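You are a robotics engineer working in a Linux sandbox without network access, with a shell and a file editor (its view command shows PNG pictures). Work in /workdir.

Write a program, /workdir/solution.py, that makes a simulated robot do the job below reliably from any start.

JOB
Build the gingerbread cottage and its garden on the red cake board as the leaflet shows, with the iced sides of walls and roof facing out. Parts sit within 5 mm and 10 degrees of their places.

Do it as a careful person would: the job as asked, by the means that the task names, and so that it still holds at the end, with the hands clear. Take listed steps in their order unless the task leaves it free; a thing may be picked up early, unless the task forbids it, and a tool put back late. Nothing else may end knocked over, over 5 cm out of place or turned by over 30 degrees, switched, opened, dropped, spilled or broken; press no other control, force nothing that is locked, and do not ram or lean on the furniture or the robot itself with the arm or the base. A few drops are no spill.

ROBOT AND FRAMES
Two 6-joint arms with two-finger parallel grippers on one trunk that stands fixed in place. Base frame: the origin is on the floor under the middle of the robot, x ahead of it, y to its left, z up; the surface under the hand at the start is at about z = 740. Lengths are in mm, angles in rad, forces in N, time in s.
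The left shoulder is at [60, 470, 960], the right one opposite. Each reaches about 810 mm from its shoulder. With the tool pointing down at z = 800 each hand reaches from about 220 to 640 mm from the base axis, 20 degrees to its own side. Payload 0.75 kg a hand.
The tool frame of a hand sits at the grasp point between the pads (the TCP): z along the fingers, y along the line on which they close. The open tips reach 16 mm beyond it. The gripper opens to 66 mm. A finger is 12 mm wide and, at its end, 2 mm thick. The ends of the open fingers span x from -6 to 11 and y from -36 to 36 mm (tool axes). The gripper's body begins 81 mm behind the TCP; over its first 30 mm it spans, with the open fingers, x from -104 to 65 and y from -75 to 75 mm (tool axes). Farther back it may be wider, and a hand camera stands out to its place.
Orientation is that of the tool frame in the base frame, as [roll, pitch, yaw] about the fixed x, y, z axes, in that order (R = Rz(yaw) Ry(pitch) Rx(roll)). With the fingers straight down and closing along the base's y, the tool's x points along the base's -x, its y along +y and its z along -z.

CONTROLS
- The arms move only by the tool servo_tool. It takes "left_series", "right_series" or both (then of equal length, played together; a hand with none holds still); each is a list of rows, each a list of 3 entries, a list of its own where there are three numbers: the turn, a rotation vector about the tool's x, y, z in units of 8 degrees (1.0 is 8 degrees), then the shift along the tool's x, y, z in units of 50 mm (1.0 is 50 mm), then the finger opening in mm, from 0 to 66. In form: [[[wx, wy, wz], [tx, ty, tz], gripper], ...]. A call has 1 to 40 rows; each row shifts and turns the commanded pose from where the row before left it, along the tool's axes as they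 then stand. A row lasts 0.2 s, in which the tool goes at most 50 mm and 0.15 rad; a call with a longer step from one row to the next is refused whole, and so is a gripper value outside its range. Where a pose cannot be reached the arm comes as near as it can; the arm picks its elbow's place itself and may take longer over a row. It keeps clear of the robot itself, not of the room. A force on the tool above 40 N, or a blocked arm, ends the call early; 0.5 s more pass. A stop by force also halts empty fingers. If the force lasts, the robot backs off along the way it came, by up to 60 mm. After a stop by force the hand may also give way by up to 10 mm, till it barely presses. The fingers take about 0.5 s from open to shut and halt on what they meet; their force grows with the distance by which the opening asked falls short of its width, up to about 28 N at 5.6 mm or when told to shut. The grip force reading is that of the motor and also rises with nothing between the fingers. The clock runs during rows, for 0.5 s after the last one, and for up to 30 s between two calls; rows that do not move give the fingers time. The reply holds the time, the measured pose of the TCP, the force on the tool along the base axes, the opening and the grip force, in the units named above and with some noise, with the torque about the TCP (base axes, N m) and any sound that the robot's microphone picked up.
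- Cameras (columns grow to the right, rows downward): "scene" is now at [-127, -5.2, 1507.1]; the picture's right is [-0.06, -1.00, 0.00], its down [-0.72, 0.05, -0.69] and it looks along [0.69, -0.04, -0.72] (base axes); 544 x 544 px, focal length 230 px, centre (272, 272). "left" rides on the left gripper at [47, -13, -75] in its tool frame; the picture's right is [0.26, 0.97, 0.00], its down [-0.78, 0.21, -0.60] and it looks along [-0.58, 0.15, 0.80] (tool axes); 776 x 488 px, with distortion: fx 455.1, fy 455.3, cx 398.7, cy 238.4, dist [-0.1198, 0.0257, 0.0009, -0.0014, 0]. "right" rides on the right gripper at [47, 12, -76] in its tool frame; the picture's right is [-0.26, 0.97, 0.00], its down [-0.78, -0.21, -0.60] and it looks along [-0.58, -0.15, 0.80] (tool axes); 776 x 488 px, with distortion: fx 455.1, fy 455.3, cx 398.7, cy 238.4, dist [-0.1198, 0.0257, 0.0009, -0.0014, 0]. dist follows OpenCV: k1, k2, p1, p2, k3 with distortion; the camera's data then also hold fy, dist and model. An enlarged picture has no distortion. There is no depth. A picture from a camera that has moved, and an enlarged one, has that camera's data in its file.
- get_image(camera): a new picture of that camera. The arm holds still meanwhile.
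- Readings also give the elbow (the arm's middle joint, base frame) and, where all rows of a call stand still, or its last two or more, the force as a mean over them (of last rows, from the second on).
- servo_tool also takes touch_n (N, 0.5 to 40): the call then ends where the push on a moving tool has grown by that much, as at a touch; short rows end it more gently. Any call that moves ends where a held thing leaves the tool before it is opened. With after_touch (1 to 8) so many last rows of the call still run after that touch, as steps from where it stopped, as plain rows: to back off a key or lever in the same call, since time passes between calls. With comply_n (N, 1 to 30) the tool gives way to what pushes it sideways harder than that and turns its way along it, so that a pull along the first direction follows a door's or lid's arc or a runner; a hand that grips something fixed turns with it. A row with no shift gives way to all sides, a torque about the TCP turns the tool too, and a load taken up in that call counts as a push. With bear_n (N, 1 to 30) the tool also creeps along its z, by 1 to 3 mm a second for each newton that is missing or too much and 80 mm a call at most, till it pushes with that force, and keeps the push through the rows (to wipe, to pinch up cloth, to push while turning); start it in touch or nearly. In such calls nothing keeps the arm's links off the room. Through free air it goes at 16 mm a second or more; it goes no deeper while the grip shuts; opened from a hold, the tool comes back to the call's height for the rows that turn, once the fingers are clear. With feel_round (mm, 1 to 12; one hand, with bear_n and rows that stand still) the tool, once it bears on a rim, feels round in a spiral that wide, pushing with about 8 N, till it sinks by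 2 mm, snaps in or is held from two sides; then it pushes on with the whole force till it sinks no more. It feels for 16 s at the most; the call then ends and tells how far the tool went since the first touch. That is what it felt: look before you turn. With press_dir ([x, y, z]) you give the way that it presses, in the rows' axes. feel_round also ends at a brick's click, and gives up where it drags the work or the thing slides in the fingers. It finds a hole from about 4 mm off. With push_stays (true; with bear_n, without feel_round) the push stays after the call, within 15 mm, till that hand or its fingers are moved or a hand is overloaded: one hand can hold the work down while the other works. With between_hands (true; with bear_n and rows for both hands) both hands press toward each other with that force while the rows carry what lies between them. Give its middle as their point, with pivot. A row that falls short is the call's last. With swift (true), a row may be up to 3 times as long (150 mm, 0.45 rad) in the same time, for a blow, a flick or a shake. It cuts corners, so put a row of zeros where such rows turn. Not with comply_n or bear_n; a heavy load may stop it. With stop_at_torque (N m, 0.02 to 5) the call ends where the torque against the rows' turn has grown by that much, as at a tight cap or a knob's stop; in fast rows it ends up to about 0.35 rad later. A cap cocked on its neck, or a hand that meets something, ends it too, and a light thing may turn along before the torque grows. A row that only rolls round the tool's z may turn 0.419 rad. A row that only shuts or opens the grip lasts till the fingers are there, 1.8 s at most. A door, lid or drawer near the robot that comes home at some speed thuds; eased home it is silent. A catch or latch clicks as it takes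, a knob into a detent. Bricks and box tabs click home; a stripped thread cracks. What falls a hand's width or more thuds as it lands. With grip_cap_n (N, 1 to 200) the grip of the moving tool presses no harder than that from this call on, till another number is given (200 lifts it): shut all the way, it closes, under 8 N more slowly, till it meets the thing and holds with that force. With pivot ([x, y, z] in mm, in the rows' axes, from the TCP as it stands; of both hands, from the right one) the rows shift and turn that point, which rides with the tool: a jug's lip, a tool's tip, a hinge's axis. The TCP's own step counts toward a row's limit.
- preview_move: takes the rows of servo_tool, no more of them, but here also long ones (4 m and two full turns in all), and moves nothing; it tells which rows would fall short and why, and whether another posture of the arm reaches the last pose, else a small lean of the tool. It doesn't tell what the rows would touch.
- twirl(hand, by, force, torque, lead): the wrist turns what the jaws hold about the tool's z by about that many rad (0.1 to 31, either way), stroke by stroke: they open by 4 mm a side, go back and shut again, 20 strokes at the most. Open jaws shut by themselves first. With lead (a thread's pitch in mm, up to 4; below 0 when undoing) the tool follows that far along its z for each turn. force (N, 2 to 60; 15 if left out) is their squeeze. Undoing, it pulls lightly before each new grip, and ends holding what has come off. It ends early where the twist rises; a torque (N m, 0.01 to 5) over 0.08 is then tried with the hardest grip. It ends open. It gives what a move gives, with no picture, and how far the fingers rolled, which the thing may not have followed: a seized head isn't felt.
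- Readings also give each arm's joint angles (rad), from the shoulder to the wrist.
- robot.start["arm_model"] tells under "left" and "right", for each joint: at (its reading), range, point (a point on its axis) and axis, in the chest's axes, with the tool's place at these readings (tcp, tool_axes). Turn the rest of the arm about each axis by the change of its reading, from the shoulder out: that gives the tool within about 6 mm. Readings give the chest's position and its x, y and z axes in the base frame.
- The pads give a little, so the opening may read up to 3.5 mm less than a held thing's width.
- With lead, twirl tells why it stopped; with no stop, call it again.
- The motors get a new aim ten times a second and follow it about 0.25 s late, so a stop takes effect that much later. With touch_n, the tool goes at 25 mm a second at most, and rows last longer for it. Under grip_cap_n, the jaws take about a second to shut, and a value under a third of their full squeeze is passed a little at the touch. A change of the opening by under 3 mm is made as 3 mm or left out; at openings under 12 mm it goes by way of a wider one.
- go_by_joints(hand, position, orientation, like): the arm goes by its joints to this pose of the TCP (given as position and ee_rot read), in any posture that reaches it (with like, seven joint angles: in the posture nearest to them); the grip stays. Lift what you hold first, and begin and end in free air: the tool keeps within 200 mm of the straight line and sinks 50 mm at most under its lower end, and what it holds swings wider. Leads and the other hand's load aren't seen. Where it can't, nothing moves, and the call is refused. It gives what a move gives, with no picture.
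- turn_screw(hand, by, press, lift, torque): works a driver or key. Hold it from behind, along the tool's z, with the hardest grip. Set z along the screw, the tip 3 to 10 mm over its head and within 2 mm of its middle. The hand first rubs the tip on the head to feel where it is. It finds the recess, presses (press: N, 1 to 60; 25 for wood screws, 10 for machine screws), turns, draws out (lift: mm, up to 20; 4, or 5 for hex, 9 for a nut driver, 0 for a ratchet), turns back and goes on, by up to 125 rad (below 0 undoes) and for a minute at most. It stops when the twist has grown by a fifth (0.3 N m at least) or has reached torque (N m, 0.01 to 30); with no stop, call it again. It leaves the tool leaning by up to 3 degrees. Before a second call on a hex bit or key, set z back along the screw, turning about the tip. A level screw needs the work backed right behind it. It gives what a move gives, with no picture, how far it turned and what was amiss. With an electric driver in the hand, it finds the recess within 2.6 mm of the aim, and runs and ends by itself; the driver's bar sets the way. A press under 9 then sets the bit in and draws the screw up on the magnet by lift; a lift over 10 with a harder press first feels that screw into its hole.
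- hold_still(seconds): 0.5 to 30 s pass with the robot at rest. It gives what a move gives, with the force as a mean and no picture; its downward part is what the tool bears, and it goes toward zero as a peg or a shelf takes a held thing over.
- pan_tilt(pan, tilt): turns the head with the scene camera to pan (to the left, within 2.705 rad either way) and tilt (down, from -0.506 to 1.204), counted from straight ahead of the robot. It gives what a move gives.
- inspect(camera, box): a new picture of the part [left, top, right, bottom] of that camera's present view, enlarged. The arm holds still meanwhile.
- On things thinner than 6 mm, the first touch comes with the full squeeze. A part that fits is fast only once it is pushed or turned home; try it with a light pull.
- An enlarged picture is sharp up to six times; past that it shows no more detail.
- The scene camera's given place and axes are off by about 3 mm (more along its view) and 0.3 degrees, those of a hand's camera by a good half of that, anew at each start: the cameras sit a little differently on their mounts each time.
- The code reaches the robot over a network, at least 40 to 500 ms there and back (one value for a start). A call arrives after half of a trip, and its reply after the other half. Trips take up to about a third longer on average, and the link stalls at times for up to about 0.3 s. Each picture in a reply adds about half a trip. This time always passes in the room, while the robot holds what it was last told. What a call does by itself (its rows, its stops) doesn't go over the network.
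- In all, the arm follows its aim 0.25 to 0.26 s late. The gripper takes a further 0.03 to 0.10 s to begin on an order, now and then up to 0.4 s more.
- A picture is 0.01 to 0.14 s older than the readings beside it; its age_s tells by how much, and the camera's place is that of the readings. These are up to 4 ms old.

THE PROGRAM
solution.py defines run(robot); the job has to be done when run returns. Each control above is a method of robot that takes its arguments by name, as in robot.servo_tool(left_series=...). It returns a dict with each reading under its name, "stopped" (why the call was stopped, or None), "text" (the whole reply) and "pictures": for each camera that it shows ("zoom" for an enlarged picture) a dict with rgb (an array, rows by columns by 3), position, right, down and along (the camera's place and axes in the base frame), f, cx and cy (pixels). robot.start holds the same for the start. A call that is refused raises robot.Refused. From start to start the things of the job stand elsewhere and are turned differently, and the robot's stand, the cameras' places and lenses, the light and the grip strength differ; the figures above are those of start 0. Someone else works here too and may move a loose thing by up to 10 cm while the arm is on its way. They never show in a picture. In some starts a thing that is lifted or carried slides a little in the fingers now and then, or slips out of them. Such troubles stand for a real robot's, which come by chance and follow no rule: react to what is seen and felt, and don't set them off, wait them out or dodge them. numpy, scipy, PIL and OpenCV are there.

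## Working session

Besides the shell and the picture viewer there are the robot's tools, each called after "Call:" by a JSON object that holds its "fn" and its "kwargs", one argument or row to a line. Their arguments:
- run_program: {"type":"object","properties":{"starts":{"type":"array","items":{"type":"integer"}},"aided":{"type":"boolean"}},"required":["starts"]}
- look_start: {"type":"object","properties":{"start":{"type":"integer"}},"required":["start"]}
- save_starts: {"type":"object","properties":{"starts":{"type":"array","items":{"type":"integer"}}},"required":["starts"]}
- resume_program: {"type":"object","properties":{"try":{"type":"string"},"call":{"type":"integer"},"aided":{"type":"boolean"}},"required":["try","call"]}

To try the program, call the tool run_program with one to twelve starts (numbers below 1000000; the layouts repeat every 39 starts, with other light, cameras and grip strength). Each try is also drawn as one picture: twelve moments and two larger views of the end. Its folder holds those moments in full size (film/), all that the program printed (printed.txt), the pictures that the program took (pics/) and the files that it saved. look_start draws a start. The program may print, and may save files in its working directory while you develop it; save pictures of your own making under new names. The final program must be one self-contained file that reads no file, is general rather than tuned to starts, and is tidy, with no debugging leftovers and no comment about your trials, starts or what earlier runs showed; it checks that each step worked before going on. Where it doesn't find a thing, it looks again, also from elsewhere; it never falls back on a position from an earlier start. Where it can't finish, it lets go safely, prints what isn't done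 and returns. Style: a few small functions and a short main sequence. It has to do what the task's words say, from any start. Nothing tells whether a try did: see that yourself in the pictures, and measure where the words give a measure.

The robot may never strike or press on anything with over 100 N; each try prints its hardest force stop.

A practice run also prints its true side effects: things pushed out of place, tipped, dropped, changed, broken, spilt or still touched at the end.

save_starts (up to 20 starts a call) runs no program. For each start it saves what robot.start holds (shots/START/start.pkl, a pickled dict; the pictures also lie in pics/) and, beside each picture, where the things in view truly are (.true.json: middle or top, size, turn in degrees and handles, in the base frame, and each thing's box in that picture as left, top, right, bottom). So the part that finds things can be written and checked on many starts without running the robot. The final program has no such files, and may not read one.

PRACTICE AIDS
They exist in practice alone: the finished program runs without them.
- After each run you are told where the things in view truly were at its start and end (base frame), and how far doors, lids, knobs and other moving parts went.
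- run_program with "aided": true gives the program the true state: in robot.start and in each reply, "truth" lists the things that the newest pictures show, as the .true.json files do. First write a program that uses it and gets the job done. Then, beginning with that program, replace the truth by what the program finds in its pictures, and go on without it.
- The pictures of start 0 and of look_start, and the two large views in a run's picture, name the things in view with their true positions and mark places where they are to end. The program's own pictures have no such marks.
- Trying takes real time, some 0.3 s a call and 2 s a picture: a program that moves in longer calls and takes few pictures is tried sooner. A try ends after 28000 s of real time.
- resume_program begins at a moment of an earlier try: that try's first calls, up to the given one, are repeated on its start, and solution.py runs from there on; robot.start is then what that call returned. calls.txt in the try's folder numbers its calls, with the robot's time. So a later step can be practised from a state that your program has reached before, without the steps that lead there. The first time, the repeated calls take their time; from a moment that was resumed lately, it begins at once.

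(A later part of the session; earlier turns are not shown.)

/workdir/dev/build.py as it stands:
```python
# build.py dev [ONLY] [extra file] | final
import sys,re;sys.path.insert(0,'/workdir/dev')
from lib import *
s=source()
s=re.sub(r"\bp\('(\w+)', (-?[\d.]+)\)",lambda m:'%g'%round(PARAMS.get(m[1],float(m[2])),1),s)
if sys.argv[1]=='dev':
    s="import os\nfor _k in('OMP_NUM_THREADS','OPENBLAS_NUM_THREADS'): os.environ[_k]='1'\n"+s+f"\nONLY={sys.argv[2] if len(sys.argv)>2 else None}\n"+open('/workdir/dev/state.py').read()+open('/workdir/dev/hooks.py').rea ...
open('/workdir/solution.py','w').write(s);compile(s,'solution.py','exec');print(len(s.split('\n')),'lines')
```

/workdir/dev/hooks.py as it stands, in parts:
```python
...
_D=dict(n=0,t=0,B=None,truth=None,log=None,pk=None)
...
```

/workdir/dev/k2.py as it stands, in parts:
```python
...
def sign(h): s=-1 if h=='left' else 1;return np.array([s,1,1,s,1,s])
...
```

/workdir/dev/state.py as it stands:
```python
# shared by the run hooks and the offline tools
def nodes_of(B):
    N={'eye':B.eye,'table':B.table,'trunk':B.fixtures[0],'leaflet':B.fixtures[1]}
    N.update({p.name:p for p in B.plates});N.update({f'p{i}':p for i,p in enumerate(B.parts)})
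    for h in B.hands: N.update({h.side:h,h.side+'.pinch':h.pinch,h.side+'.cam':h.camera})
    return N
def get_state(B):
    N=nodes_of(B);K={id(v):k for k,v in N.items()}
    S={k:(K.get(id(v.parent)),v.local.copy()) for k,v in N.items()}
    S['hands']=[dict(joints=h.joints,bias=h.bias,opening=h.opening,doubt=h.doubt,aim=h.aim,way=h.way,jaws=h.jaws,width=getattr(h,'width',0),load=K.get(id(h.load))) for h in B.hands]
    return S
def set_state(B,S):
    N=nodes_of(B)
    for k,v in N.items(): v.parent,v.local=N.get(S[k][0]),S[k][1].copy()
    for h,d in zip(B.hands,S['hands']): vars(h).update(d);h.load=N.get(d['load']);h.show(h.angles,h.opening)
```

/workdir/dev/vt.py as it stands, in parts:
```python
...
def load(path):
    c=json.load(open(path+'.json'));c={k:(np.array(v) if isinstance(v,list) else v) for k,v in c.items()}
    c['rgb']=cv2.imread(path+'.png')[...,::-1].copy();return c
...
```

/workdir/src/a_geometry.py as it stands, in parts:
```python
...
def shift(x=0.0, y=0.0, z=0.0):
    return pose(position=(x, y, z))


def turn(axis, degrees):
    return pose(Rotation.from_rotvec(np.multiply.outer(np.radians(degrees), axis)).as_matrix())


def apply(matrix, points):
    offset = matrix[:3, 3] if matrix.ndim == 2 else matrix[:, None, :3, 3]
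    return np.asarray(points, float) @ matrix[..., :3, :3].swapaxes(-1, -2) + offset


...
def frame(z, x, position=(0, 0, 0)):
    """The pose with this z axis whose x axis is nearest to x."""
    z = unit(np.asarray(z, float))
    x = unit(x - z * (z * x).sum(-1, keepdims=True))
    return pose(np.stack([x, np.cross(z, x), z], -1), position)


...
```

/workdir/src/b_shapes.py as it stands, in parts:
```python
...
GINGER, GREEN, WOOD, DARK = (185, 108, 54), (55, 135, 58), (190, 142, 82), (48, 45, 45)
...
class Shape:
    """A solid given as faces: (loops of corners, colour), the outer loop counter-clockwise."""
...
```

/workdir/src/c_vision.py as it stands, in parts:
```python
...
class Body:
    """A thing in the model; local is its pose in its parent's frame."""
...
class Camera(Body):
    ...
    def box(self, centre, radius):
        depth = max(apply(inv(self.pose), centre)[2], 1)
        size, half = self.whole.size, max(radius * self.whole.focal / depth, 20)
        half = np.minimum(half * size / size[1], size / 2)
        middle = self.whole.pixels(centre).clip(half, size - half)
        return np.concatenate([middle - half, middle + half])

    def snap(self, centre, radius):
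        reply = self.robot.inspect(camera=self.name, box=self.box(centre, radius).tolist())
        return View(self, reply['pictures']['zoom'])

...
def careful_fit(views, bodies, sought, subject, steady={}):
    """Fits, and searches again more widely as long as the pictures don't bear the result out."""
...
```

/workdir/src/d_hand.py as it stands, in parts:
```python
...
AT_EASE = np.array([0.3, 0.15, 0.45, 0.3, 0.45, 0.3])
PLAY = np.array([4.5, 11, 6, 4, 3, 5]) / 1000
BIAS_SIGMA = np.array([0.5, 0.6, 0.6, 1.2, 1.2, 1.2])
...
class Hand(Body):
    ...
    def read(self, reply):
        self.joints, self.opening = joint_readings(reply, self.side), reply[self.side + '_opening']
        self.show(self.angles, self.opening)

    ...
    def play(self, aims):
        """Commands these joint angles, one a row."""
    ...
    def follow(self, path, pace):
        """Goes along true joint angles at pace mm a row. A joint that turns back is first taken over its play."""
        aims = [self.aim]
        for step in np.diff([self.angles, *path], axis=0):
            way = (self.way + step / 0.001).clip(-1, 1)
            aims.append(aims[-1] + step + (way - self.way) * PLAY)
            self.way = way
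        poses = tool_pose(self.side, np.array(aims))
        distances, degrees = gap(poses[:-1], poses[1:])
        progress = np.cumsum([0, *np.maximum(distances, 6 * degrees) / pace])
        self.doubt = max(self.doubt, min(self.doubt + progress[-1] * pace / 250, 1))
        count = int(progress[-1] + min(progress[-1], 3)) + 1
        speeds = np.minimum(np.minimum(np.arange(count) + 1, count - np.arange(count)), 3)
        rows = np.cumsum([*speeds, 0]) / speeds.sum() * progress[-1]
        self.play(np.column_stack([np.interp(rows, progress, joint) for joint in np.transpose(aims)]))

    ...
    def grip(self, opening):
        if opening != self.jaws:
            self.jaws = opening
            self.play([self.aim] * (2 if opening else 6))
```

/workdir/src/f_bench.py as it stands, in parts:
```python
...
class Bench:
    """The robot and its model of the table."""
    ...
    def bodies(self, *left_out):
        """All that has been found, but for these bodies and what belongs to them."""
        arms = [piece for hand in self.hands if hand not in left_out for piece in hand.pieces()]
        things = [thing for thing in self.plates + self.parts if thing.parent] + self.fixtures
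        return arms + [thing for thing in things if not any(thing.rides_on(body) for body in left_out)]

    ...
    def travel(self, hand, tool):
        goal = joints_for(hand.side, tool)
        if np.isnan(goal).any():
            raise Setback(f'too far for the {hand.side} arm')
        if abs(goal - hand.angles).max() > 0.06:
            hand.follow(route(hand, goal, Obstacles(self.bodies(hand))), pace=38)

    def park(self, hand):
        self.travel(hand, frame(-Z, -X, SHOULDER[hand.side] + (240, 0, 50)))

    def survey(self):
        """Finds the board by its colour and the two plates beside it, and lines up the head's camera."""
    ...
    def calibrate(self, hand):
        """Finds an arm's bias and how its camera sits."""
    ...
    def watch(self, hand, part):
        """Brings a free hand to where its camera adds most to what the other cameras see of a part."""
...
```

View /workdir/tmp/a.png

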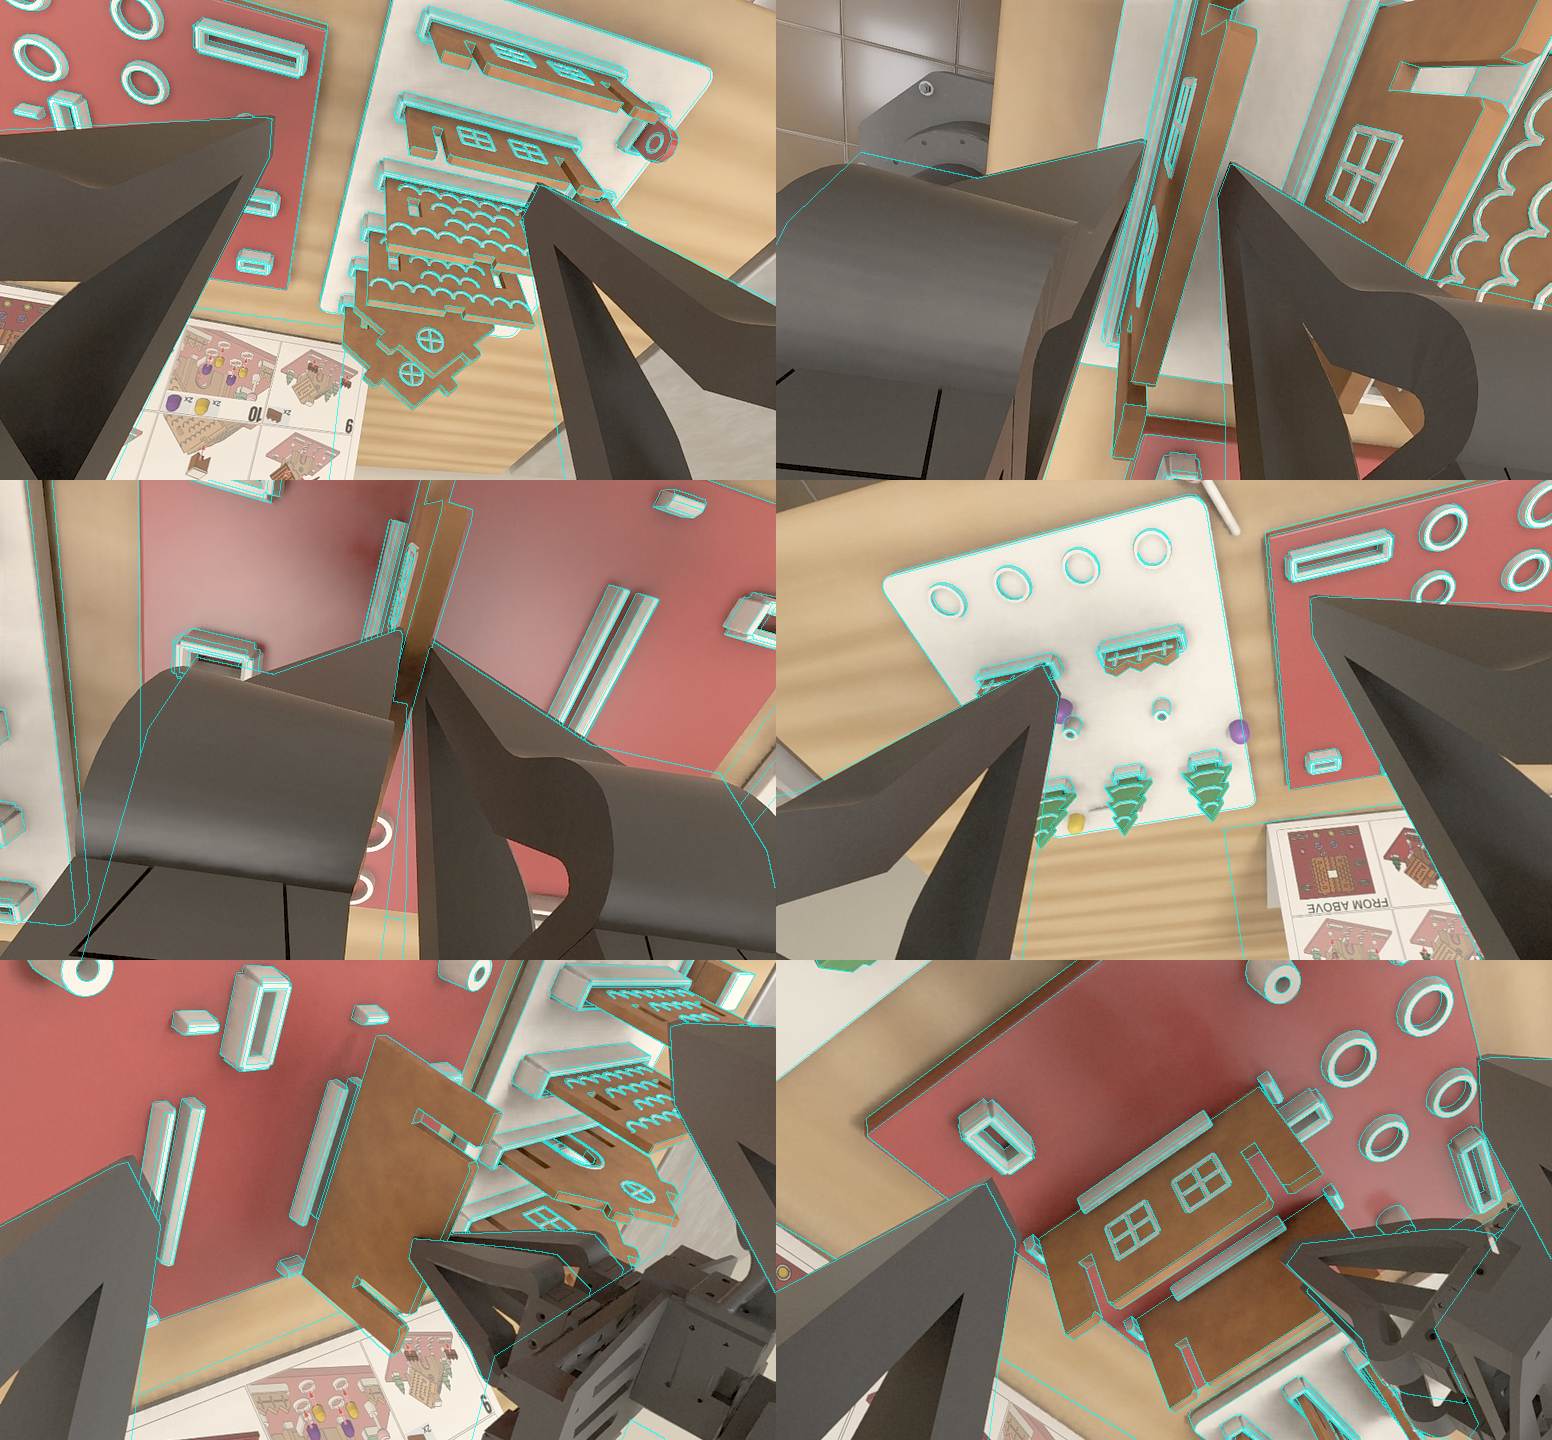

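```bash
cd /workdir && cat dev/ba.py; cat dev/e5.py | head -60
```

```text
import sys;sys.path.insert(0,'/workdir/dev')
from lib import *
import lib
np.set_printoptions(precision=2,suppress=True,linewidth=200)
use(globals(),'abcd')
def shapes():
    n={};use(n,'ab');S=n['Shape'];f=n['finger_shape']()
    d=dict(board=n['board_shape'](),rack=n['rack_shape'](),tray=n['tray_shape'](),wall=n['wall_shape'](),roof=n['roof_shape'](),dg=n['gable_shape'](1),wg=n['gable_shape'](0),door=n['door_shape'](),chim=n['chimney_shape'](),tree=n['tree_shape'](),fence=n['fence_shape'](),lolli=n['lollipop_shape'](),gum=n['gumdrop_shape'](PURPLE),gumy=n['gumdrop_shape'](YELLOW),
      f0=S(f),f1=S([([l[::-1]*(1,-1,1) for l in L],c) for L,c in f]))
    return d,n['RACK_SLOTS']+[n['RACK_DOOR'],n['RACK_CHIMNEY']]+n['TRAY_TREES']+n['TRAY_FENCES']
SH,PL=shapes()
KINDS=['wall','wall','roof','roof','dg','wg','door','chim','tree','tree','tree','fence','fence']
def start_of(s):
    return pickle.load(open(f'/workdir/shots/{s}/start.pkl','rb'))
def world(s,parts=True):
    st=start_of(s);tr=json.load(open(f'/workdir/shots/{s}/pics/000_scene.true.json'))['things']
    w=min((t for t in tr if 'wall' in t['name']),key=lambda t:t['centre'][0]);t=[t for t in tr if 'tree' in t['name']];t=sorted(t,key=lambda t:t['centre'][1])[1]
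    rack=Body('rack',SH['rack'],local=shift(*w['centre'][:2],752)@turn(Z,w['yaw'])@inv(PL[0]));tray=Body('tray',SH['tray'],local=shift(*t['centre'][:2],752)@turn(Z,t['yaw'])@inv(PL[9]))
    board=Body('board',SH['board'],local=shift(*{28:(435,15),12:(435,15),24:(485,-35)}[s],752))
    P=[Body(k,SH[k],rack if i<8 else tray,PL[i]) for i,k in enumerate(KINDS)]
    for i,b in enumerate(P): b.slot=i
    cam=Body('cam',local=camera_pose(st['pictures']['scene']));H={h:Hand(h,st) for h in('left','right')}
    for h in H.values(): h.fingers[0].name='f0';h.fingers[1].name='f1'
    return cam,board,rack,tray,P,H
FLAT=[3,3,.01,.01,.01,1];CAM=[3,3,6,.3,.3,.3];ARM=[1.2,1.2,1.2,2,2,2];MOUNT=[2,2,2,.2,.2,.2]
def groups():
    G=[]
    for s in(28,12,24):
        T=tagged(f'/workdir/runs/009_start{s}')
        cam,board,rack,tray,P,H=world(s)
        V=[View(cam,load(e['path'])) for e in T if e['tag'] in('board','rack','tray')]
        if s==28: V+=[View(cam,load(f'/workdir/runs/006_start28/pics/0{k}_zoom')) for k in(55,56,57,58,60)]
        G.append([f'survey{s}',V,[board,rack,tray]+P,{board:[5,5,.01,.01,.01,2],rack:FLAT,tray:FLAT,cam:CAM}]);Fit(*G[-1][1:]);c0=cam.local;print(s,board.local[:3,3],rotation_vector(board.local)*57.3)
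        b0=board.local
        for i,e in enumerate(T):
            cam,board,rack,tray,P,H=world(s);cam.local=c0;board.local=b0
            for h in H.values(): h.read(e['r'])
            h=H['right' if e['r']['left_position'][1]>400 else 'left']
            if e['tag']=='fingers' and s!=12: G.append([f'fing{s}_{i}',[View(cam,load(e['path'])),View(h.camera,load(T[i+1]['path']))],h.pieces()+[board,rack,tray]+P,{h:ARM,h.camera:MOUNT}])
            if e['tag'][:4] in('show','back'):
                k=e['tag'][4:];b=Body(k,SH[k],None);t=[u for u in e['truth'] if u['centre'][2]>850][0]
                b.local=shift(*t['centre'])@turn(Y,t['tilt'])@turn(Z,t['yaw'])@shift(z=-t['size'][2]/2)
                G.append([f'{k}{s}_{i}',[View(cam,load(e['path']))],h.pieces()+[b],{b:[2,2,2,2,2,2],h:ARM}])
            if e['tag']=='sweep' and i%40==0: G.append([f'sweep{s}_{i}',[View(h.camera,load(e['path']))],h.pieces()+[board],{h:ARM,h.camera:MOUNT}])
            if e['tag'][:3]=='pre': G.append([f'pre{s}_{i}',[View(h.camera,load(e['path']))],h.pieces()+[tray]+P[8:],{h:ARM,h.camera:MOUNT}])
        if s==28: c28=c0
    T=tagged('/workdir/runs/006_start28');held=dict(zip(['068','082','096','109','124','138','151','165','168'],['wall','wall','roof','roof','dg','wg','door','chim','chim']))
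    for i,e in enumerate(T):
        cam,board,rack,tray,P,H=world(28);cam.local=c28;k=os.path.basename(e['path'])[:3]
        for h in H.values(): h.read(e['r'])
        h=H['right']
        if int(k)<53 and i%2==0: G.append([f'hand{k}',[View(h.camera,load(e['path'])),View(h.camera,load(T[i+1]['path']))],h.pieces()+[board,tray]+P[8:],{h:ARM,h.camera:MOUNT,tray:FLAT}])
        if k in held:
            h=H['left'];b=Body(held[k],SH[held[k]]);t=[u for u in e['truth'] if u['centre'][2]>880][0]
            b.local=shift(*t['centre'])@turn(Y,t['tilt'])@turn(Z,t['yaw'])@shift(z=-t['size'][2]/2)
            G.append([f'held{k}',[View(cam,load(e['path']))],h.pieces()+[b],{b:[2,2,2,2,2,2],h:ARM}])
        if k in('201','203'): G.append([f'rack{k}',[View(cam,load(e['path']))],[rack],{rack:[8,8,.01,.01,.01,2]}])
        if k in('118','160'):
            h=H['left'];G.append([f'pick{k}',[View(h.camera,load(e['path']))],h.pieces()+[rack]+(P[4:] if k=='118' else P[7:8]),{h:ARM,h.camera:MOUNT}])
        if k in('180','193'):
            g=Body('gum',SH['gum'],None,shift(463,-165,752));G.append([f'gum{k}',[View(cam,load(e['path']))],[tray,g]+P[8:],{tray:FLAT,g:[3,3,.01,.01,.01,.01]}])
    return G
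def setshapes(G,S,PL):
    for g in G:
        for b in g[2]:
            if b.name in S: b.shape=S[b.name]
            if hasattr(b,'slot'): b.local=PL[b.slot]
def step(G,reach,scale=2):
    S,PL=shapes();setshapes(G,S,PL);names=list(lib.DEFAULTS);var={}
    for n in names:
        old=p(n,lib.DEFAULTS[n]);lib.PARAMS[n]=old+.4;S2,P2=shapes();lib.PARAMS[n]=old
        ch={k:S2[k] for k in S if S2[k].edges.shape!=S[k].edges.shape or abs(S2[k].edges-S[k].edges).max()>1e-6}
        var[n]=(ch,P2)
    A=np.zeros((len(names),)*2);bb=np.zeros(len(names));tot=[]
    for name,V,B,free in G:
        f=Fit(V,B,free,rough=(),fine=((2,5),(2,3)))
        O=[Outline(v,B,scale,most=1500) for v in V];cols=np.zeros((sum(len(o.spots) for o in O),len(names)));base=[o.profiles(o.drawn,3) for o in O]
        for j,n in enumerate(names):
            ch,P2=var[n]
            if not any(b.name in ch for b in B): continue
            setshapes([[0,0,B]],ch,P2);c=[]
            for o,b0 in zip(O,base):
                keys,colours,_=o.view.render(B,scale//2);d=tones(cv2.resize(colours[keys&0xFFFF],tuple(o.view.size//scale),interpolation=cv2.INTER_AREA))
                w=np.hanning(8)[1:-1,None]**2;sec=np.gradient(o.profiles(o.drawn,4),axis=1)[:,1:-1]
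                c.append(-((o.profiles(d,3)-b0)*sec*w).sum((1,2))/((sec*sec*w).sum((1,2))+1e-5)/.4*.85)
            cols[:,j]=np.concatenate(c);setshapes([[0,0,B]],S,PL)
        rates=np.concatenate([np.einsum('nkd,nd->nk',o.flow(free),o.normals) for o in O]);cur=np.concatenate([o.likeness(reach) for o in O]);sh=np.arange(-reach,reach+1);rows=np.arange(len(cur))
        pk=(cur-.15*(sh/(reach/2))**2)[:,1:-1].argmax(1)+1;a,m,c=(cur[rows,pk+d] for d in(-1,0,1));found=sh[pk]+((c-a)/(2*(2*m-a-c).clip(.02))).clip(-1,1)
        w=(m-.4).clip(0)/(1+(found/(reach/3))**2);Hp=rates.T*w@rates+np.eye(rates.shape[1])*.3;X_=cols.T*w@rates;K=X_@inv(Hp)
        A+=cols.T*w@cols-K@X_.T;bb+=cols.T@(w*found)-K@(rates.T@(w*found));tot.append((name,round(float((f.matches>.55).mean()),2)))
    cur=np.array([p(n,lib.DEFAULTS[n]) for n in names]);d0=np.array([lib.DEFAULTS[n] for n in names])
    d=np.linalg.solve(A+np.eye(len(names))*4,bb+(d0-cur)*.7).clip(-2,2)
    for n,v in zip(names,cur+d): lib.PARAMS[n]=round(float(v),2)
    json.dump(lib.PARAMS,open(lib.PF,'w'));print('mean',np.mean([t[1] for t in tot]),'step',np.abs(d).mean(),flush=True)
    return tot,dict(zip(names,np.sqrt(np.diag(inv(A+np.eye(len(names))*.1)))))
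if __name__=='__main__':
    G=groups()
    for g in G: Fit(*g[1:]);Fit(*g[1:])
    for r in eval(sys.argv[1]): tot,sd=step(G,r)
    print(tot);print(' '.join(f"{n}={v}({lib.DEFAULTS[n]}|{sd[n]:.1f})" for n,v in lib.PARAMS.items() if n in sd))
    setshapes(G,*shapes());os.makedirs('/workdir/tmp/ov',exist_ok=True)
    for name,V,B,free in G:
        Fit(V,B,free,rough=())
        for i,v in enumerate(V): cv2.imwrite(f'/workdir/tmp/ov/{name}_{i}.png',overlay(v,B,2))
import os,socket
def jgo(b,h,q,g=None,hold=0,tag='',step=35,**k):
    if g is not None:b.g[h]=g
    q0=ik(h,b.cmd[h]);n=int(max(1,np.ceil(np.abs(q-q0).max()/.1),np.ceil(np.linalg.norm(fk(h,q)[0][:3,3]-b.cmd[h][:3,3])/step)))
    rows=[]
    for i in range(n):
        B=fk(h,q0+(q-q0)*(i+1)/n)[0];rows+=rows_to(b.cmd[h],B,b.g[h],48,.145);b.cmd[h]=B
    rows+=[[[0,0,0],[0,0,0],float(b.g[h])]]*hold
    for i in range(0,len(rows),40):
        r=b.call('servo_tool',tag,**{h+'_series':rows[i:i+40]},**k)
        if r['stopped'] or 'reach' in r['text'] or 'body' in r['text']: print(tag,r['text'][:300]);b.cmd[h]=pose(r,h)
    return r
def run(robot):
    print(os.cpu_count(),socket.gethostname(),os.getcwd())
    t=time.time();a=np.random.rand(1000,1000)
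    for i in range(20): np.sort(a,axis=1);np.exp(a)
    print('bench',time.time()-t)
    b=Bot(robot);b.scene=robot.start['pictures']['scene']
    def go(h,M,**k): return jgo(b,h,ik(h,M),**k)
    go('left',T(DOWN,[300,480,1000]));go('right',T(DOWN,[300,-480,1000]))
    tr=b.call('get_image',camera='scene')['truth']
    w=min((t for t in tr if 'wall' in t['name']),key=lambda t:t['centre'][0])['centre']
    bx,by=w[0]+146,w[1]-266
    b.zoom([bx,by,760],190,'board');b.zoom([w[0]+130,w[1]+20,780],200,'rack');b.zoom([bx,by-290,760],190,'tray')
    h='right'
    for k,(name,z) in enumerate((('fence',786),('tree',812))):
        t=max((t for t in tr if name in t['name']),key=lambda t:t['centre'][1]*(1 if k==0 else -1));x,y=t['centre'][:2]
        R=Rz(t['yaw'])@DOWN
        if np.linalg.norm(np.array([x-60,y+470,150]))>595: continue
        go(h,T(R,[x,y,900]),g=30);b.go(h,T(R,[x,y,z]),step=20);b.pic(h,[0,0,776,488],'pre'+name)
        b.go(h,b.cmd[h],g=0,grip_cap_n=14);b.go(h,T(R,[x,y,900]),step=20)
        S=Ry(35)@Rz(-90)@DOWN;P=np.array([330,-150,960.])
        go(h,T(S,P));b.zoom(P+S[:,2]*25,55,'show'+name)
        if k==1:
            go(h,T(Ry(35)@Rz(90)@DOWN,P));b.zoom(P+S[:,2]*25,55,'back'+name);go(h,T(S,P))
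        R=Rz(-90)@DOWN
        go(h,T(R,[bx-100 if k==0 else bx+25,by-100,900]));b.go(h,T(R,[bx-100 if k==0 else bx+25,by-100,z+25]));b.pic(h,[0,0,776,488],'over'+name);b.zoom(b.cmd[h][:3,3]-[0,0,20],80,'over'+name)
        b.shift(h,[0,0,80]);go(h,T(R,[x,-640-60*k,900]));b.go(h,T(R,[x,-640-60*k,z-6]));b.go(h,b.cmd[h],g=30);b.shift(h,[0,0,100])
    for h,s in(('right',-1),('left',1)):
        P=np.array([330,150*s,920.])
        for yaw,g in((0,30),(90,30),(-90,30),(170*s,66),(45,0)):
            S=Ry(35)@Rz(yaw)@DOWN;q=ik(h,T(S,P))
            if abs(q[5])>3 or q[4]>2.15: print('skip',h,yaw,q);continue
            jgo(b,h,q,g=g);b.zoom(P-S[:,2]*75,135,'grip');b.zoom(P-S[:,2]*35,65,'fingers');b.pic(h,[0,0,776,488],'own')
        if h=='right': go('right',T(DOWN,[300,-480,1000]))
    h='left';go(h,T(DOWN,[bx-10,by+60,950]),g=20)
    q=ik(h,T(DOWN,[bx-10,by+60,850]));jgo(b,h,q)
    for j in range(6):
        for d in (30,22,14,6,-2,-10,-30,-22,-14,-6,2,10):
            qq=q.copy();qq[j]+=d/1000*(1 if j<3 else 1.5);jgo(b,h,qq,tag='j%d'%j);b.pic(h,[0,0,776,488],'sweep')
    save()
```

```bash
cd /workdir && python - <<'E'
s=open('src/d_hand.py').read()
s=s.replace("way = (self.way + step / 0.001).clip(-1, 1)","way = (self.way * (step != 0) + step / 0.0005).clip(-1, 1)")
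s=s.replace("PLAY = np.array([4.5, 11, 6, 4, 3, 5]) / 1000","PLAY = np.array([5.5, 13, 7, 5, 4, 5.5]) / 1000")
open('src/d_hand.py','w').write(s)
E
cat > dev/x1.py <<'E'

def experiment(robot):
    B=Bench(robot);B.survey()
    for h in B.hands: B.calibrate(h)
    c=B.board.centre;rng=np.random.default_rng(int(c[1]+500))
    # finger views
    for h,s in zip(B.hands,(1,-1)):
        for k,(yaw,lean,g) in enumerate(((0,0,66),(90*s,20,36),(-70*s,25,16),(20*s,-10,3))):
            h.grip(g);B.travel(h,shift(min(c[0]-30,420),c[1]*.5+50*s,850)@turn(X,-lean*s)@turn(Z,yaw)@frame(-Z,-X))
            f=h.fingers[0];mid=apply(h.pose,(0,0,-15))
            tip=Body('tip',Shape(box(-9,9,-9,9,-30,0,DARK)),h);old=B.bodies;B.bodies=lambda *a:old(*a)+([] if a else [tip])
            hands=B.watch(h.other,tip)+[h];B.bodies=old
            views=[B.eye.snap(mid,90),h.other.camera.snap(mid,80),h.camera.snap(mid,200)]
            careful_fit(views,B.bodies(),{x:BIAS_SIGMA for x in hands},f)
            B.park(h.other)
        B.park(h)
    # joint steps
    h=B.hands[int(c[1]>0)];s=1 if h.side=='left' else -1;L=[]
    for P,lean in(((500,20*s,880),15),((420,110*s,880),0),((330,280*s,880),0)):
        B.travel(h,shift(*P)@turn(Y,-lean)@frame(-Z,-X));q0=h.joints
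        for t in range(44):
            step=rng.uniform(3,14,6)/1000*np.where(rng.random(6)<.5+((q0-h.joints)*15).clip(-.5,.5),1,-1)*(rng.random(6)<.6)
            way=np.sign(step);aim=h.aim+step+(way-h.way)*PLAY;q=h.joints;w0=h.way;a0=h.aim;v=t%2
            rows=[(h.aim+aim)/2,aim,aim]
            if v: rows+=[aim-.008*np.eye(6)[5]*(way[5] or .4),aim,aim-.008*np.eye(6)[5]*(way[5] or .4),aim]
            h.play(rows);h.way=way
            L.append(dict(P=P,v=v,q=q,step=step,w0=w0,way=way,a0=a0,aim=aim,q1=h.joints,t=_D['t']))
    _pk.dump(L,open('steps.pkl','wb'))
E
python dev/build.py dev None dev/x1.py
```

```text
1514 lines
```

Call:
{"fn": "run_program", "kwargs": {
  "starts": [9,13,19,12,27],
  "aided": true
}}

```text
start 9: the program ran to its end; ended at 448 s after 206 calls; force stops 0; side effects: none; picture: runs/011_start9/film.png
truly, at the start (base frame, mm): gingerbread side wall middle [290.0, 324.0, 785.0], turned -87.0 degrees; gingerbread side wall middle [344.0, 327.0, 785.0], turned -87.0 degrees; gingerbread door gable middle [506.0, 336.0, 807.0], turned -87.0 degrees; gingerbread window gable middle [560.0, 339.0, 807.0], turned -87.0 degrees; sugar door middle [309.0, 435.0, 773.0], turned 3.0 degrees; gingerbread roof panel middle [398.0, 330.0, 798.0], turned -87.0 degrees; gingerbread roof panel middle [452.0, 333.0, 798.0], turned -87.0 degrees; gingerbread chimney middle [384.0, 439.0, 771.0], turned -87.0 degrees; tree cookie middle [495.0, -150.0, 788.0], turned -90.0 degrees; tree cookie middle [495.0, -225.0, 788.0], turned -90.0 degrees; tree cookie middle [495.0, -300.0, 788.0], turned -90.0 degrees; lollipop middle [437.0, -146.0, 759.0], turned -72.0 degrees; lollipop middle [578.0, -212.0, 771.0], turned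 -63.0 degrees; gingerbread fence middle [365.0, -175.0, 770.0], turned -90.0 degrees; gingerbread fence middle [365.0, -275.0, 770.0], turned -90.0 degrees; gumdrop middle [389.0, -121.0, 762.0], turned -86.0 degrees
truly, at the end (base frame, mm): gingerbread side wall middle [290.0, 324.0, 785.0], turned -87.0 degrees; gingerbread side wall middle [344.0, 327.0, 785.0], turned -87.0 degrees; gingerbread door gable middle [506.0, 336.0, 807.0], turned -87.0 degrees; gingerbread window gable middle [560.0, 339.0, 807.0], turned -87.0 degrees; sugar door middle [309.0, 435.0, 773.0], turned 3.0 degrees; gingerbread roof panel middle [398.0, 330.0, 798.0], turned -87.0 degrees; gingerbread roof panel middle [452.0, 333.0, 798.0], turned -87.0 degrees; gingerbread chimney middle [384.0, 439.0, 771.0], turned -87.0 degrees; tree cookie middle [495.0, -150.0, 788.0], turned -90.0 degrees; tree cookie middle [495.0, -225.0, 788.0], turned -90.0 degrees; tree cookie middle [495.0, -300.0, 788.0], turned -90.0 degrees; lollipop middle [437.0, -146.0, 759.0], turned -72.0 degrees; lollipop middle [578.0, -212.0, 771.0], turned -63.0 degrees; gingerbread fence middle [365.0, -175.0, 770.0], turned -90.0 degrees; gingerbread fence middle [365.0, -275.0, 770.0], turned -90.0 degrees; gumdrop middle [389.0, -121.0, 762.0], turned -86.0 degrees

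start 13: the program ran to its end; ended at 426 s after 208 calls; force stops 0; side effects: none; picture: runs/011_start13/film.png
truly, at the start (base frame, mm): gingerbread side wall middle [301.0, 174.0, 785.0], turned -90.0 degrees; gingerbread side wall middle [355.0, 174.0, 785.0], turned -90.0 degrees; gingerbread door gable middle [517.0, 174.0, 807.0], turned -90.0 degrees; gingerbread window gable middle [571.0, 174.0, 807.0], turned -90.0 degrees; sugar door middle [326.0, 284.0, 773.0], turned 0.0 degrees; gingerbread roof panel middle [409.0, 174.0, 798.0], turned -90.0 degrees; gingerbread roof panel middle [463.0, 174.0, 798.0], turned -90.0 degrees; gingerbread chimney middle [401.0, 284.0, 771.0], turned -90.0 degrees; tree cookie middle [495.0, -300.0, 788.0], turned -90.0 degrees; tree cookie middle [495.0, -375.0, 788.0], turned -90.0 degrees; tree cookie middle [495.0, -450.0, 788.0], turned -90.0 degrees; lollipop middle [461.0, -296.0, 759.0], turned 152.0 degrees; lollipop middle [397.0, -429.0, 759.0], turned -3.0 degrees; gingerbread fence middle [365.0, -325.0, 770.0], turned -90.0 degrees; gingerbread fence middle [365.0, -425.0, 770.0], turned -90.0 degrees; gumdrop middle [381.0, -478.0, 762.0], turned 44.0 degrees
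truly, at the end (base frame, mm): gingerbread side wall middle [301.0, 174.0, 785.0], turned -90.0 degrees; gingerbread side wall middle [355.0, 174.0, 785.0], turned -90.0 degrees; gingerbread door gable middle [517.0, 174.0, 807.0], turned -90.0 degrees; gingerbread window gable middle [571.0, 174.0, 807.0], turned -90.0 degrees; sugar door middle [326.0, 284.0, 773.0], turned 0.0 degrees; gingerbread roof panel middle [409.0, 174.0, 798.0], turned -90.0 degrees; gingerbread roof panel middle [463.0, 174.0, 798.0], turned -90.0 degrees; gingerbread chimney middle [401.0, 284.0, 771.0], turned -90.0 degrees; tree cookie middle [495.0, -300.0, 788.0], turned -90.0 degrees; tree cookie middle [495.0, -375.0, 788.0], turned -90.0 degrees; tree cookie middle [495.0, -450.0, 788.0], turned -90.0 degrees; lollipop middle [461.0, -296.0, 759.0], turned 152.0 degrees; lollipop middle [397.0, -429.0, 759.0], turned -3.0 degrees; gingerbread fence middle [365.0, -325.0, 770.0], turned -90.0 degrees; gingerbread fence middle [365.0, -425.0, 770.0], turned -90.0 degrees; gumdrop middle [381.0, -478.0, 762.0], turned 44.0 degrees

start 19: the program ran to its end; ended at 222 s after 78 calls; force stops 0; side effects: none; picture: runs/011_start19/film.png
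truly, at the start (base frame, mm): gingerbread side wall middle [352.0, 223.0, 785.0], turned -84.0 degrees; gingerbread side wall middle [406.0, 228.0, 785.0], turned -84.0 degrees; gingerbread door gable middle [567.0, 244.0, 807.0], turned -84.0 degrees; gingerbread window gable middle [620.0, 250.0, 807.0], turned -84.0 degrees; sugar door middle [366.0, 335.0, 773.0], turned 6.0 degrees; gingerbread roof panel middle [459.0, 233.0, 798.0], turned -84.0 degrees; gingerbread roof panel middle [513.0, 239.0, 798.0], turned -84.0 degrees; gingerbread chimney middle [440.0, 342.0, 771.0], turned -84.0 degrees; tree cookie middle [527.0, -248.0, 788.0], turned -90.0 degrees; tree cookie middle [527.0, -323.0, 788.0], turned -90.0 degrees; tree cookie middle [528.0, -398.0, 788.0], turned -90.0 degrees; lollipop middle [326.0, -257.0, 759.0], turned 67.0 degrees; lollipop middle [323.0, -417.0, 759.0], turned 65.0 degrees; gingerbread fence middle [397.0, -274.0, 770.0], turned -90.0 degrees; gingerbread fence middle [397.0, -374.0, 770.0], turned -90.0 degrees; gumdrop middle [423.0, -248.0, 762.0], turned 177.0 degrees
truly, at the end (base frame, mm): gingerbread side wall middle [352.0, 223.0, 785.0], turned -84.0 degrees; gingerbread side wall middle [406.0, 228.0, 785.0], turned -84.0 degrees; gingerbread door gable middle [567.0, 244.0, 807.0], turned -84.0 degrees; gingerbread window gable middle [620.0, 250.0, 807.0], turned -84.0 degrees; sugar door middle [366.0, 335.0, 773.0], turned 6.0 degrees; gingerbread roof panel middle [459.0, 233.0, 798.0], turned -84.0 degrees; gingerbread roof panel middle [513.0, 239.0, 798.0], turned -84.0 degrees; tree cookie middle [527.0, -248.0, 788.0], turned -90.0 degrees; tree cookie middle [527.0, -323.0, 788.0], turned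 -90.0 degrees; tree cookie middle [528.0, -398.0, 788.0], turned -90.0 degrees; lollipop middle [326.0, -257.0, 759.0], turned 67.0 degrees; lollipop middle [323.0, -417.0, 759.0], turned 65.0 degrees; gingerbread fence middle [397.0, -274.0, 770.0], turned -90.0 degrees; gingerbread fence middle [397.0, -374.0, 770.0], turned -90.0 degrees; gumdrop middle [423.0, -248.0, 762.0], turned 177.0 degrees; gumdrop middle [367.0, -397.0, 762.0], turned -102.0 degrees
Traceback (most recent call last):
  File "solution.py", line 1483, in run
    try: (globals().get('experiment') or _run)(_Robot(robot))
         ~~~~~~~~~~~~~~~~~~~~~~~~~~~~~~~~~~~~~^^^^^^^^^^^^^^^
  File "solution.py", line 1511, in experiment
    h.play(rows);h.way=way
    ~~~~~~^^^^^^
  File "solution.py", line 821, in play
    raise Setback(reply['stopped'] or f'the {self.side} arm fell short')
<run_path>.Setback: the left arm fell short

start 12: the program ran to its end; ended at 200 s after 74 calls; force stops 0; side effects: none; picture: runs/011_start12/film.png
truly, at the start (base frame, mm): gingerbread side wall middle [292.0, 281.0, 785.0], turned -84.0 degrees; gingerbread side wall middle [346.0, 286.0, 785.0], turned -84.0 degrees; gingerbread door gable middle [507.0, 303.0, 807.0], turned -84.0 degrees; gingerbread window gable middle [561.0, 309.0, 807.0], turned -84.0 degrees; sugar door middle [306.0, 393.0, 773.0], turned 6.0 degrees; gingerbread roof panel middle [400.0, 292.0, 798.0], turned -84.0 degrees; gingerbread roof panel middle [454.0, 298.0, 798.0], turned -84.0 degrees; gingerbread chimney middle [381.0, 401.0, 771.0], turned -84.0 degrees; tree cookie middle [495.0, -200.0, 788.0], turned -90.0 degrees; tree cookie middle [495.0, -275.0, 788.0], turned -90.0 degrees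; tree cookie middle [495.0, -350.0, 788.0], turned -90.0 degrees; lollipop middle [406.0, -172.0, 759.0], turned 99.0 degrees; lollipop middle [542.0, -369.0, 759.0], turned -3.0 degrees; gingerbread fence middle [365.0, -225.0, 770.0], turned -90.0 degrees; gingerbread fence middle [365.0, -325.0, 770.0], turned -90.0 degrees; gumdrop middle [435.0, -244.0, 762.0], turned 103.0 degrees
truly, at the end (base frame, mm): gingerbread side wall middle [292.0, 281.0, 785.0], turned -84.0 degrees; gingerbread side wall middle [346.0, 286.0, 785.0], turned -84.0 degrees; gingerbread door gable middle [507.0, 303.0, 807.0], turned -84.0 degrees; gingerbread window gable middle [561.0, 309.0, 807.0], turned -84.0 degrees; sugar door middle [306.0, 393.0, 773.0], turned 6.0 degrees; gingerbread roof panel middle [400.0, 292.0, 798.0], turned -84.0 degrees; gingerbread roof panel middle [454.0, 298.0, 798.0], turned -84.0 degrees; gingerbread chimney middle [381.0, 401.0, 771.0], turned -84.0 degrees; tree cookie middle [495.0, -200.0, 788.0], turned -90.0 degrees; tree cookie middle [495.0, -275.0, 788.0], turned -90.0 degrees; lollipop middle [406.0, -172.0, 759.0], turned 99.0 degrees; gingerbread fence middle [365.0, -225.0, 770.0], turned -90.0 degrees; gingerbread fence middle [365.0, -325.0, 770.0], turned -90.0 degrees; gumdrop middle [392.0, -325.0, 762.0], turned -95.0 degrees; gumdrop middle [337.0, -317.0, 762.0], turned -132.0 degrees; iced cake board middle [435.0, 15.0, 754.0], turned -90.0 degrees
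Traceback (most recent call last):
  File "solution.py", line 1483, in run
    try: (globals().get('experiment') or _run)(_Robot(robot))
         ~~~~~~~~~~~~~~~~~~~~~~~~~~~~~~~~~~~~~^^^^^^^^^^^^^^^
  File "solution.py", line 1511, in experiment
    h.play(rows);h.way=way
    ~~~~~~^^^^^^
  File "solution.py", line 821, in play
    raise Setback(reply['stopped'] or f'the {self.side} arm fell short')
<run_path>.Setback: the right arm fell short

start 27: the program ran to its end; ended at 202 s after 66 calls; force stops 0; side effects: none; picture: runs/011_start27/film.png
truly, at the start (base frame, mm): gingerbread side wall middle [342.0, 343.0, 785.0], turned -92.0 degrees; gingerbread side wall middle [396.0, 341.0, 785.0], turned -92.0 degrees; gingerbread door gable middle [557.0, 335.0, 807.0], turned -92.0 degrees; gingerbread window gable middle [611.0, 333.0, 807.0], turned -92.0 degrees; sugar door middle [371.0, 452.0, 773.0], turned -2.0 degrees; gingerbread roof panel middle [450.0, 339.0, 798.0], turned -92.0 degrees; gingerbread roof panel middle [504.0, 337.0, 798.0], turned -92.0 degrees; gingerbread chimney middle [446.0, 450.0, 771.0], turned -92.0 degrees; tree cookie middle [535.0, -158.0, 788.0], turned -88.0 degrees; tree cookie middle [537.0, -233.0, 788.0], turned -88.0 degrees; tree cookie middle [539.0, -308.0, 788.0], turned -88.0 degrees; lollipop middle [422.0, -118.0, 754.0], turned -57.0 degrees; lollipop middle [500.0, -277.0, 759.0], turned -47.0 degrees; gingerbread fence middle [406.0, -186.0, 770.0], turned -88.0 degrees; gingerbread fence middle [409.0, -286.0, 770.0], turned -88.0 degrees; gumdrop middle [461.0, -134.0, 762.0], turned 145.0 degrees
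truly, at the end (base frame, mm): gingerbread side wall middle [342.0, 343.0, 785.0], turned -92.0 degrees; gingerbread side wall middle [396.0, 341.0, 785.0], turned -92.0 degrees; gingerbread door gable middle [557.0, 335.0, 807.0], turned -92.0 degrees; gingerbread window gable middle [611.0, 333.0, 807.0], turned -92.0 degrees; sugar door middle [371.0, 452.0, 773.0], turned -2.0 degrees; gingerbread roof panel middle [450.0, 339.0, 798.0], turned -92.0 degrees; gingerbread roof panel middle [504.0, 337.0, 798.0], turned -92.0 degrees; gingerbread chimney middle [446.0, 450.0, 771.0], turned -92.0 degrees; tree cookie middle [535.0, -158.0, 788.0], turned -88.0 degrees; tree cookie middle [537.0, -233.0, 788.0], turned -88.0 degrees; tree cookie middle [539.0, -308.0, 788.0], turned -88.0 degrees; lollipop middle [422.0, -118.0, 754.0], turned -57.0 degrees; lollipop middle [500.0, -277.0, 759.0], turned -47.0 degrees; gingerbread fence middle [406.0, -186.0, 770.0], turned -88.0 degrees; gingerbread fence middle [409.0, -286.0, 770.0], turned -88.0 degrees; iced cake board middle [485.0, 65.0, 754.0], turned -90.0 degrees
^
  File "solution.py", line 1494, in experiment
    h.grip(g);B.travel(h,shift(min(c[0]-30,420),c[1]*.5+50*s,850)@turn(X,-lean*s)@turn(Z,yaw)@frame(-Z,-X))
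              ~~~~~~~~^^^^^^^^^^^^^^^^^^^^^^^^^^^^^^^^^^^^^^^^^^^^^^^^^^^^^^^^^^^^^^^^^^^^^^^^^^^^^^^^^^^^^
  File "solution.py", line 1429, in <lambda>
    g=_ft.wraps(f)(lambda *a,**k: around(f,*a,**k))
                                  ~~~~~~^^^^^^^^^^
  File "solution.py", line 1452, in _travel
    n=_D['n'];t=_tm.process_time();f(s,hand,tool)
                                   ~^^^^^^^^^^^^^
  File "solution.py", line 1187, in travel
    raise Setback(f'too far for the {hand.side} arm')
<run_path>.Setback: too far for the right arm
```

```bash
cd /workdir; grep -h '!!' runs/011*/dev.log | cut -c1-300; for s in 19 12; do grep travel runs/011_start$s/dev.log | tail -1 | cut -c1-200; done; cat > tmp/t5.py <<'E'
import sys;sys.path.insert(0,'/workdir/dev')
from rec import *
np.set_printoptions(linewidth=220,formatter={'float':lambda x:f'{x:5.1f}'})
for s in(9,13):
    L=pickle.load(open(f'/workdir/runs/011_start{s}/steps.pkl','rb'))
    for k in range(3):
        l=L[44*k:44*k+44];print(s,l[0]['P'],l[0]['q']*10)
        E=np.array([e['aim']-e['q1'] for e in l])*1e3;D=np.array([e['q1']-e['q'] for e in l])*1e3;S=np.array([e['step'] for e in l])*1e3;V=np.array([e['v'] for e in l])
        for v in(0,1):
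            up=(D>2.5)&(S>0)&(V==v)[:,None];dn=(D<-2.5)&(S<0)&(V==v)[:,None];f=lambda M,g:np.array([g(E[M[:,j],j]) if M[:,j].any() else np.nan for j in range(6)])
            print('  v',v,'play',(f(up,np.mean)-f(dn,np.mean))/2,'sd',np.sqrt((f(up,np.var)+f(dn,np.var))/2),'idle',np.array([np.sqrt((D[(S[:,j]==0)&(V==v),j]**2).mean()) for j in range(6)]),'err',np.array([np.sqrt(((D-S)[(S[:,j]!=0)&(V==v),j]**2).mean()) for j in range(6)]))
E
python tmp/t5.py
```

```text
[74 200s] !! ['right hand out of reach, approached as far as the arm can: row 1 (row 1: the arm is stretched; short by 8.0 mm and 0.0 rad)']
[78 221s] !! ['left hand out of reach, approached as far as the arm can: row 1 (row 1: the arm is stretched; short by 6.0 mm and 0.017 rad)']
[74 215s]    travel left to [500.  20. 880.] z [  3.   0. -10.] left [-0.   1.9  6.2  0.6 -0.2  0.2] q [ 9. 12.  2. -2. 16.  9.] bias [-0.3  0.5 -0.9  2.2  1.2 -2. ] cpu 0.2
[72 198s]    travel right to [500. -20. 880.] z [  3.   0. -10.] left [  2.3  -4.1 -11.7  -1.9  -0.1   0.4] q [ 9. 12.  2. -3. 16.  9.] bias [-1.6 -0.4 -0.6  5.3  0.6 -1.9] cpu 0.3
9 (500, -20, 880) [  8.7  11.5   2.7  -2.4  15.1   8.6]
  v 0 play [  3.8  -2.6  -3.9   2.1   4.8   5.7] sd [  2.2  14.2  34.4   2.0  11.6   5.6] idle [  0.0  24.9  49.1   1.0  15.2   3.9] err [  3.9  24.7  48.7   4.7  27.7   4.5]
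  v 1 play [  4.5   6.1   0.7   2.2   7.2   3.9] sd [  1.4  17.0  33.2   2.2   9.4   4.2] idle [  0.0  11.3  55.0   3.5  28.2   4.7] err [  3.5  22.5  49.3   4.8  22.2   6.3]
9 (420, -110, 880) [  7.9   6.3  12.6  -0.3  12.1   8.1]
  v 0 play [  4.2  14.8   6.7   2.0   0.8   5.6] sd [  1.6   1.9   4.0   1.4   1.6   3.2] idle [  0.0   0.8   2.4   3.0   5.7   2.1] err [  3.3   6.5   7.9   5.1   7.1   4.5]
  v 1 play [  4.3  12.3   4.2   1.5  -1.3   5.9] sd [  1.4   2.8   4.1   2.9   4.1   1.9] idle [  1.0   0.7   6.9   2.6   5.3   2.2] err [  2.5   3.4   6.9   5.5   8.6   2.8]
9 (330, -280, 880) [  6.2   0.9  21.2  -0.2   8.9   6.2]
  v 0 play [  4.7   9.3   6.0   2.0   0.7   2.1] sd [  2.3   3.0   1.2   2.7   2.8   3.7] idle [  1.9   1.1   0.7   5.2   4.1   2.7] err [  3.5   6.5   3.5   5.7   4.4   5.2]
  v 1 play [  5.3   8.5   5.0   0.3  -0.0   4.1] sd [  1.5   1.2   2.1   1.7   2.9   2.5] idle [  0.6   0.7   0.8   3.2   4.2   3.1] err [  2.8   6.6   4.0   6.1   5.7   5.7]
13 (500, 20, 880) [  8.3  11.8   2.2  -1.8  15.7   7.9]
  v 0 play [  2.9   5.1  -7.3   1.9   6.0   4.1] sd [  1.4  17.1  31.5   1.7  13.8   3.4] idle [  0.0  19.1  28.5   1.9  23.6   4.6] err [  3.8  32.3  36.2   5.6  15.2   5.2]
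  v 1 play [  2.5   2.0  -6.6   1.9   4.3   3.4] sd [  1.2  17.4  34.6   1.8  18.6   4.9] idle [  0.0  24.2  33.6   3.3  12.1   4.2] err [  4.8  30.0  32.9   4.0  22.4   5.7]
13 (420, 110, 880) [  7.5   6.2  13.0   0.3  12.4   7.2]
  v 0 play [  4.3  13.7   6.8   1.5   1.3   4.5] sd [  0.9   1.6   1.8   1.8   2.7   1.9] idle [  0.0   1.0   1.1   2.9   2.7   1.8] err [  3.4   2.1   4.1   5.1   5.7   2.8]
  v 1 play [  3.8  12.5   5.3   2.4   1.3   4.9] sd [  1.5   1.4   2.1   1.8   2.1   2.0] idle [  0.0   0.9   1.5   2.6   5.1   1.0] err [  2.3   2.5   3.6   3.7   4.6   2.9]
13 (330, 280, 880) [  5.8   1.0  21.0   0.3   9.5   5.5]
  v 0 play [  4.5   9.4   5.4   2.3  -0.4   6.0] sd [  1.2   2.0   1.5   1.8   2.4   1.8] idle [  0.7   0.8   0.0   2.4   3.5   1.6] err [  4.1   6.2   3.3   3.6   6.8   2.5]
  v 1 play [  2.9   8.6   5.1   1.8  -0.0   5.2] sd [  2.3   1.5   0.8   1.5   1.6   2.7] idle [  1.5   0.4   0.0   2.3   4.0   1.8] err [  4.2   6.8   3.4   4.8   7.3   2.5]
```

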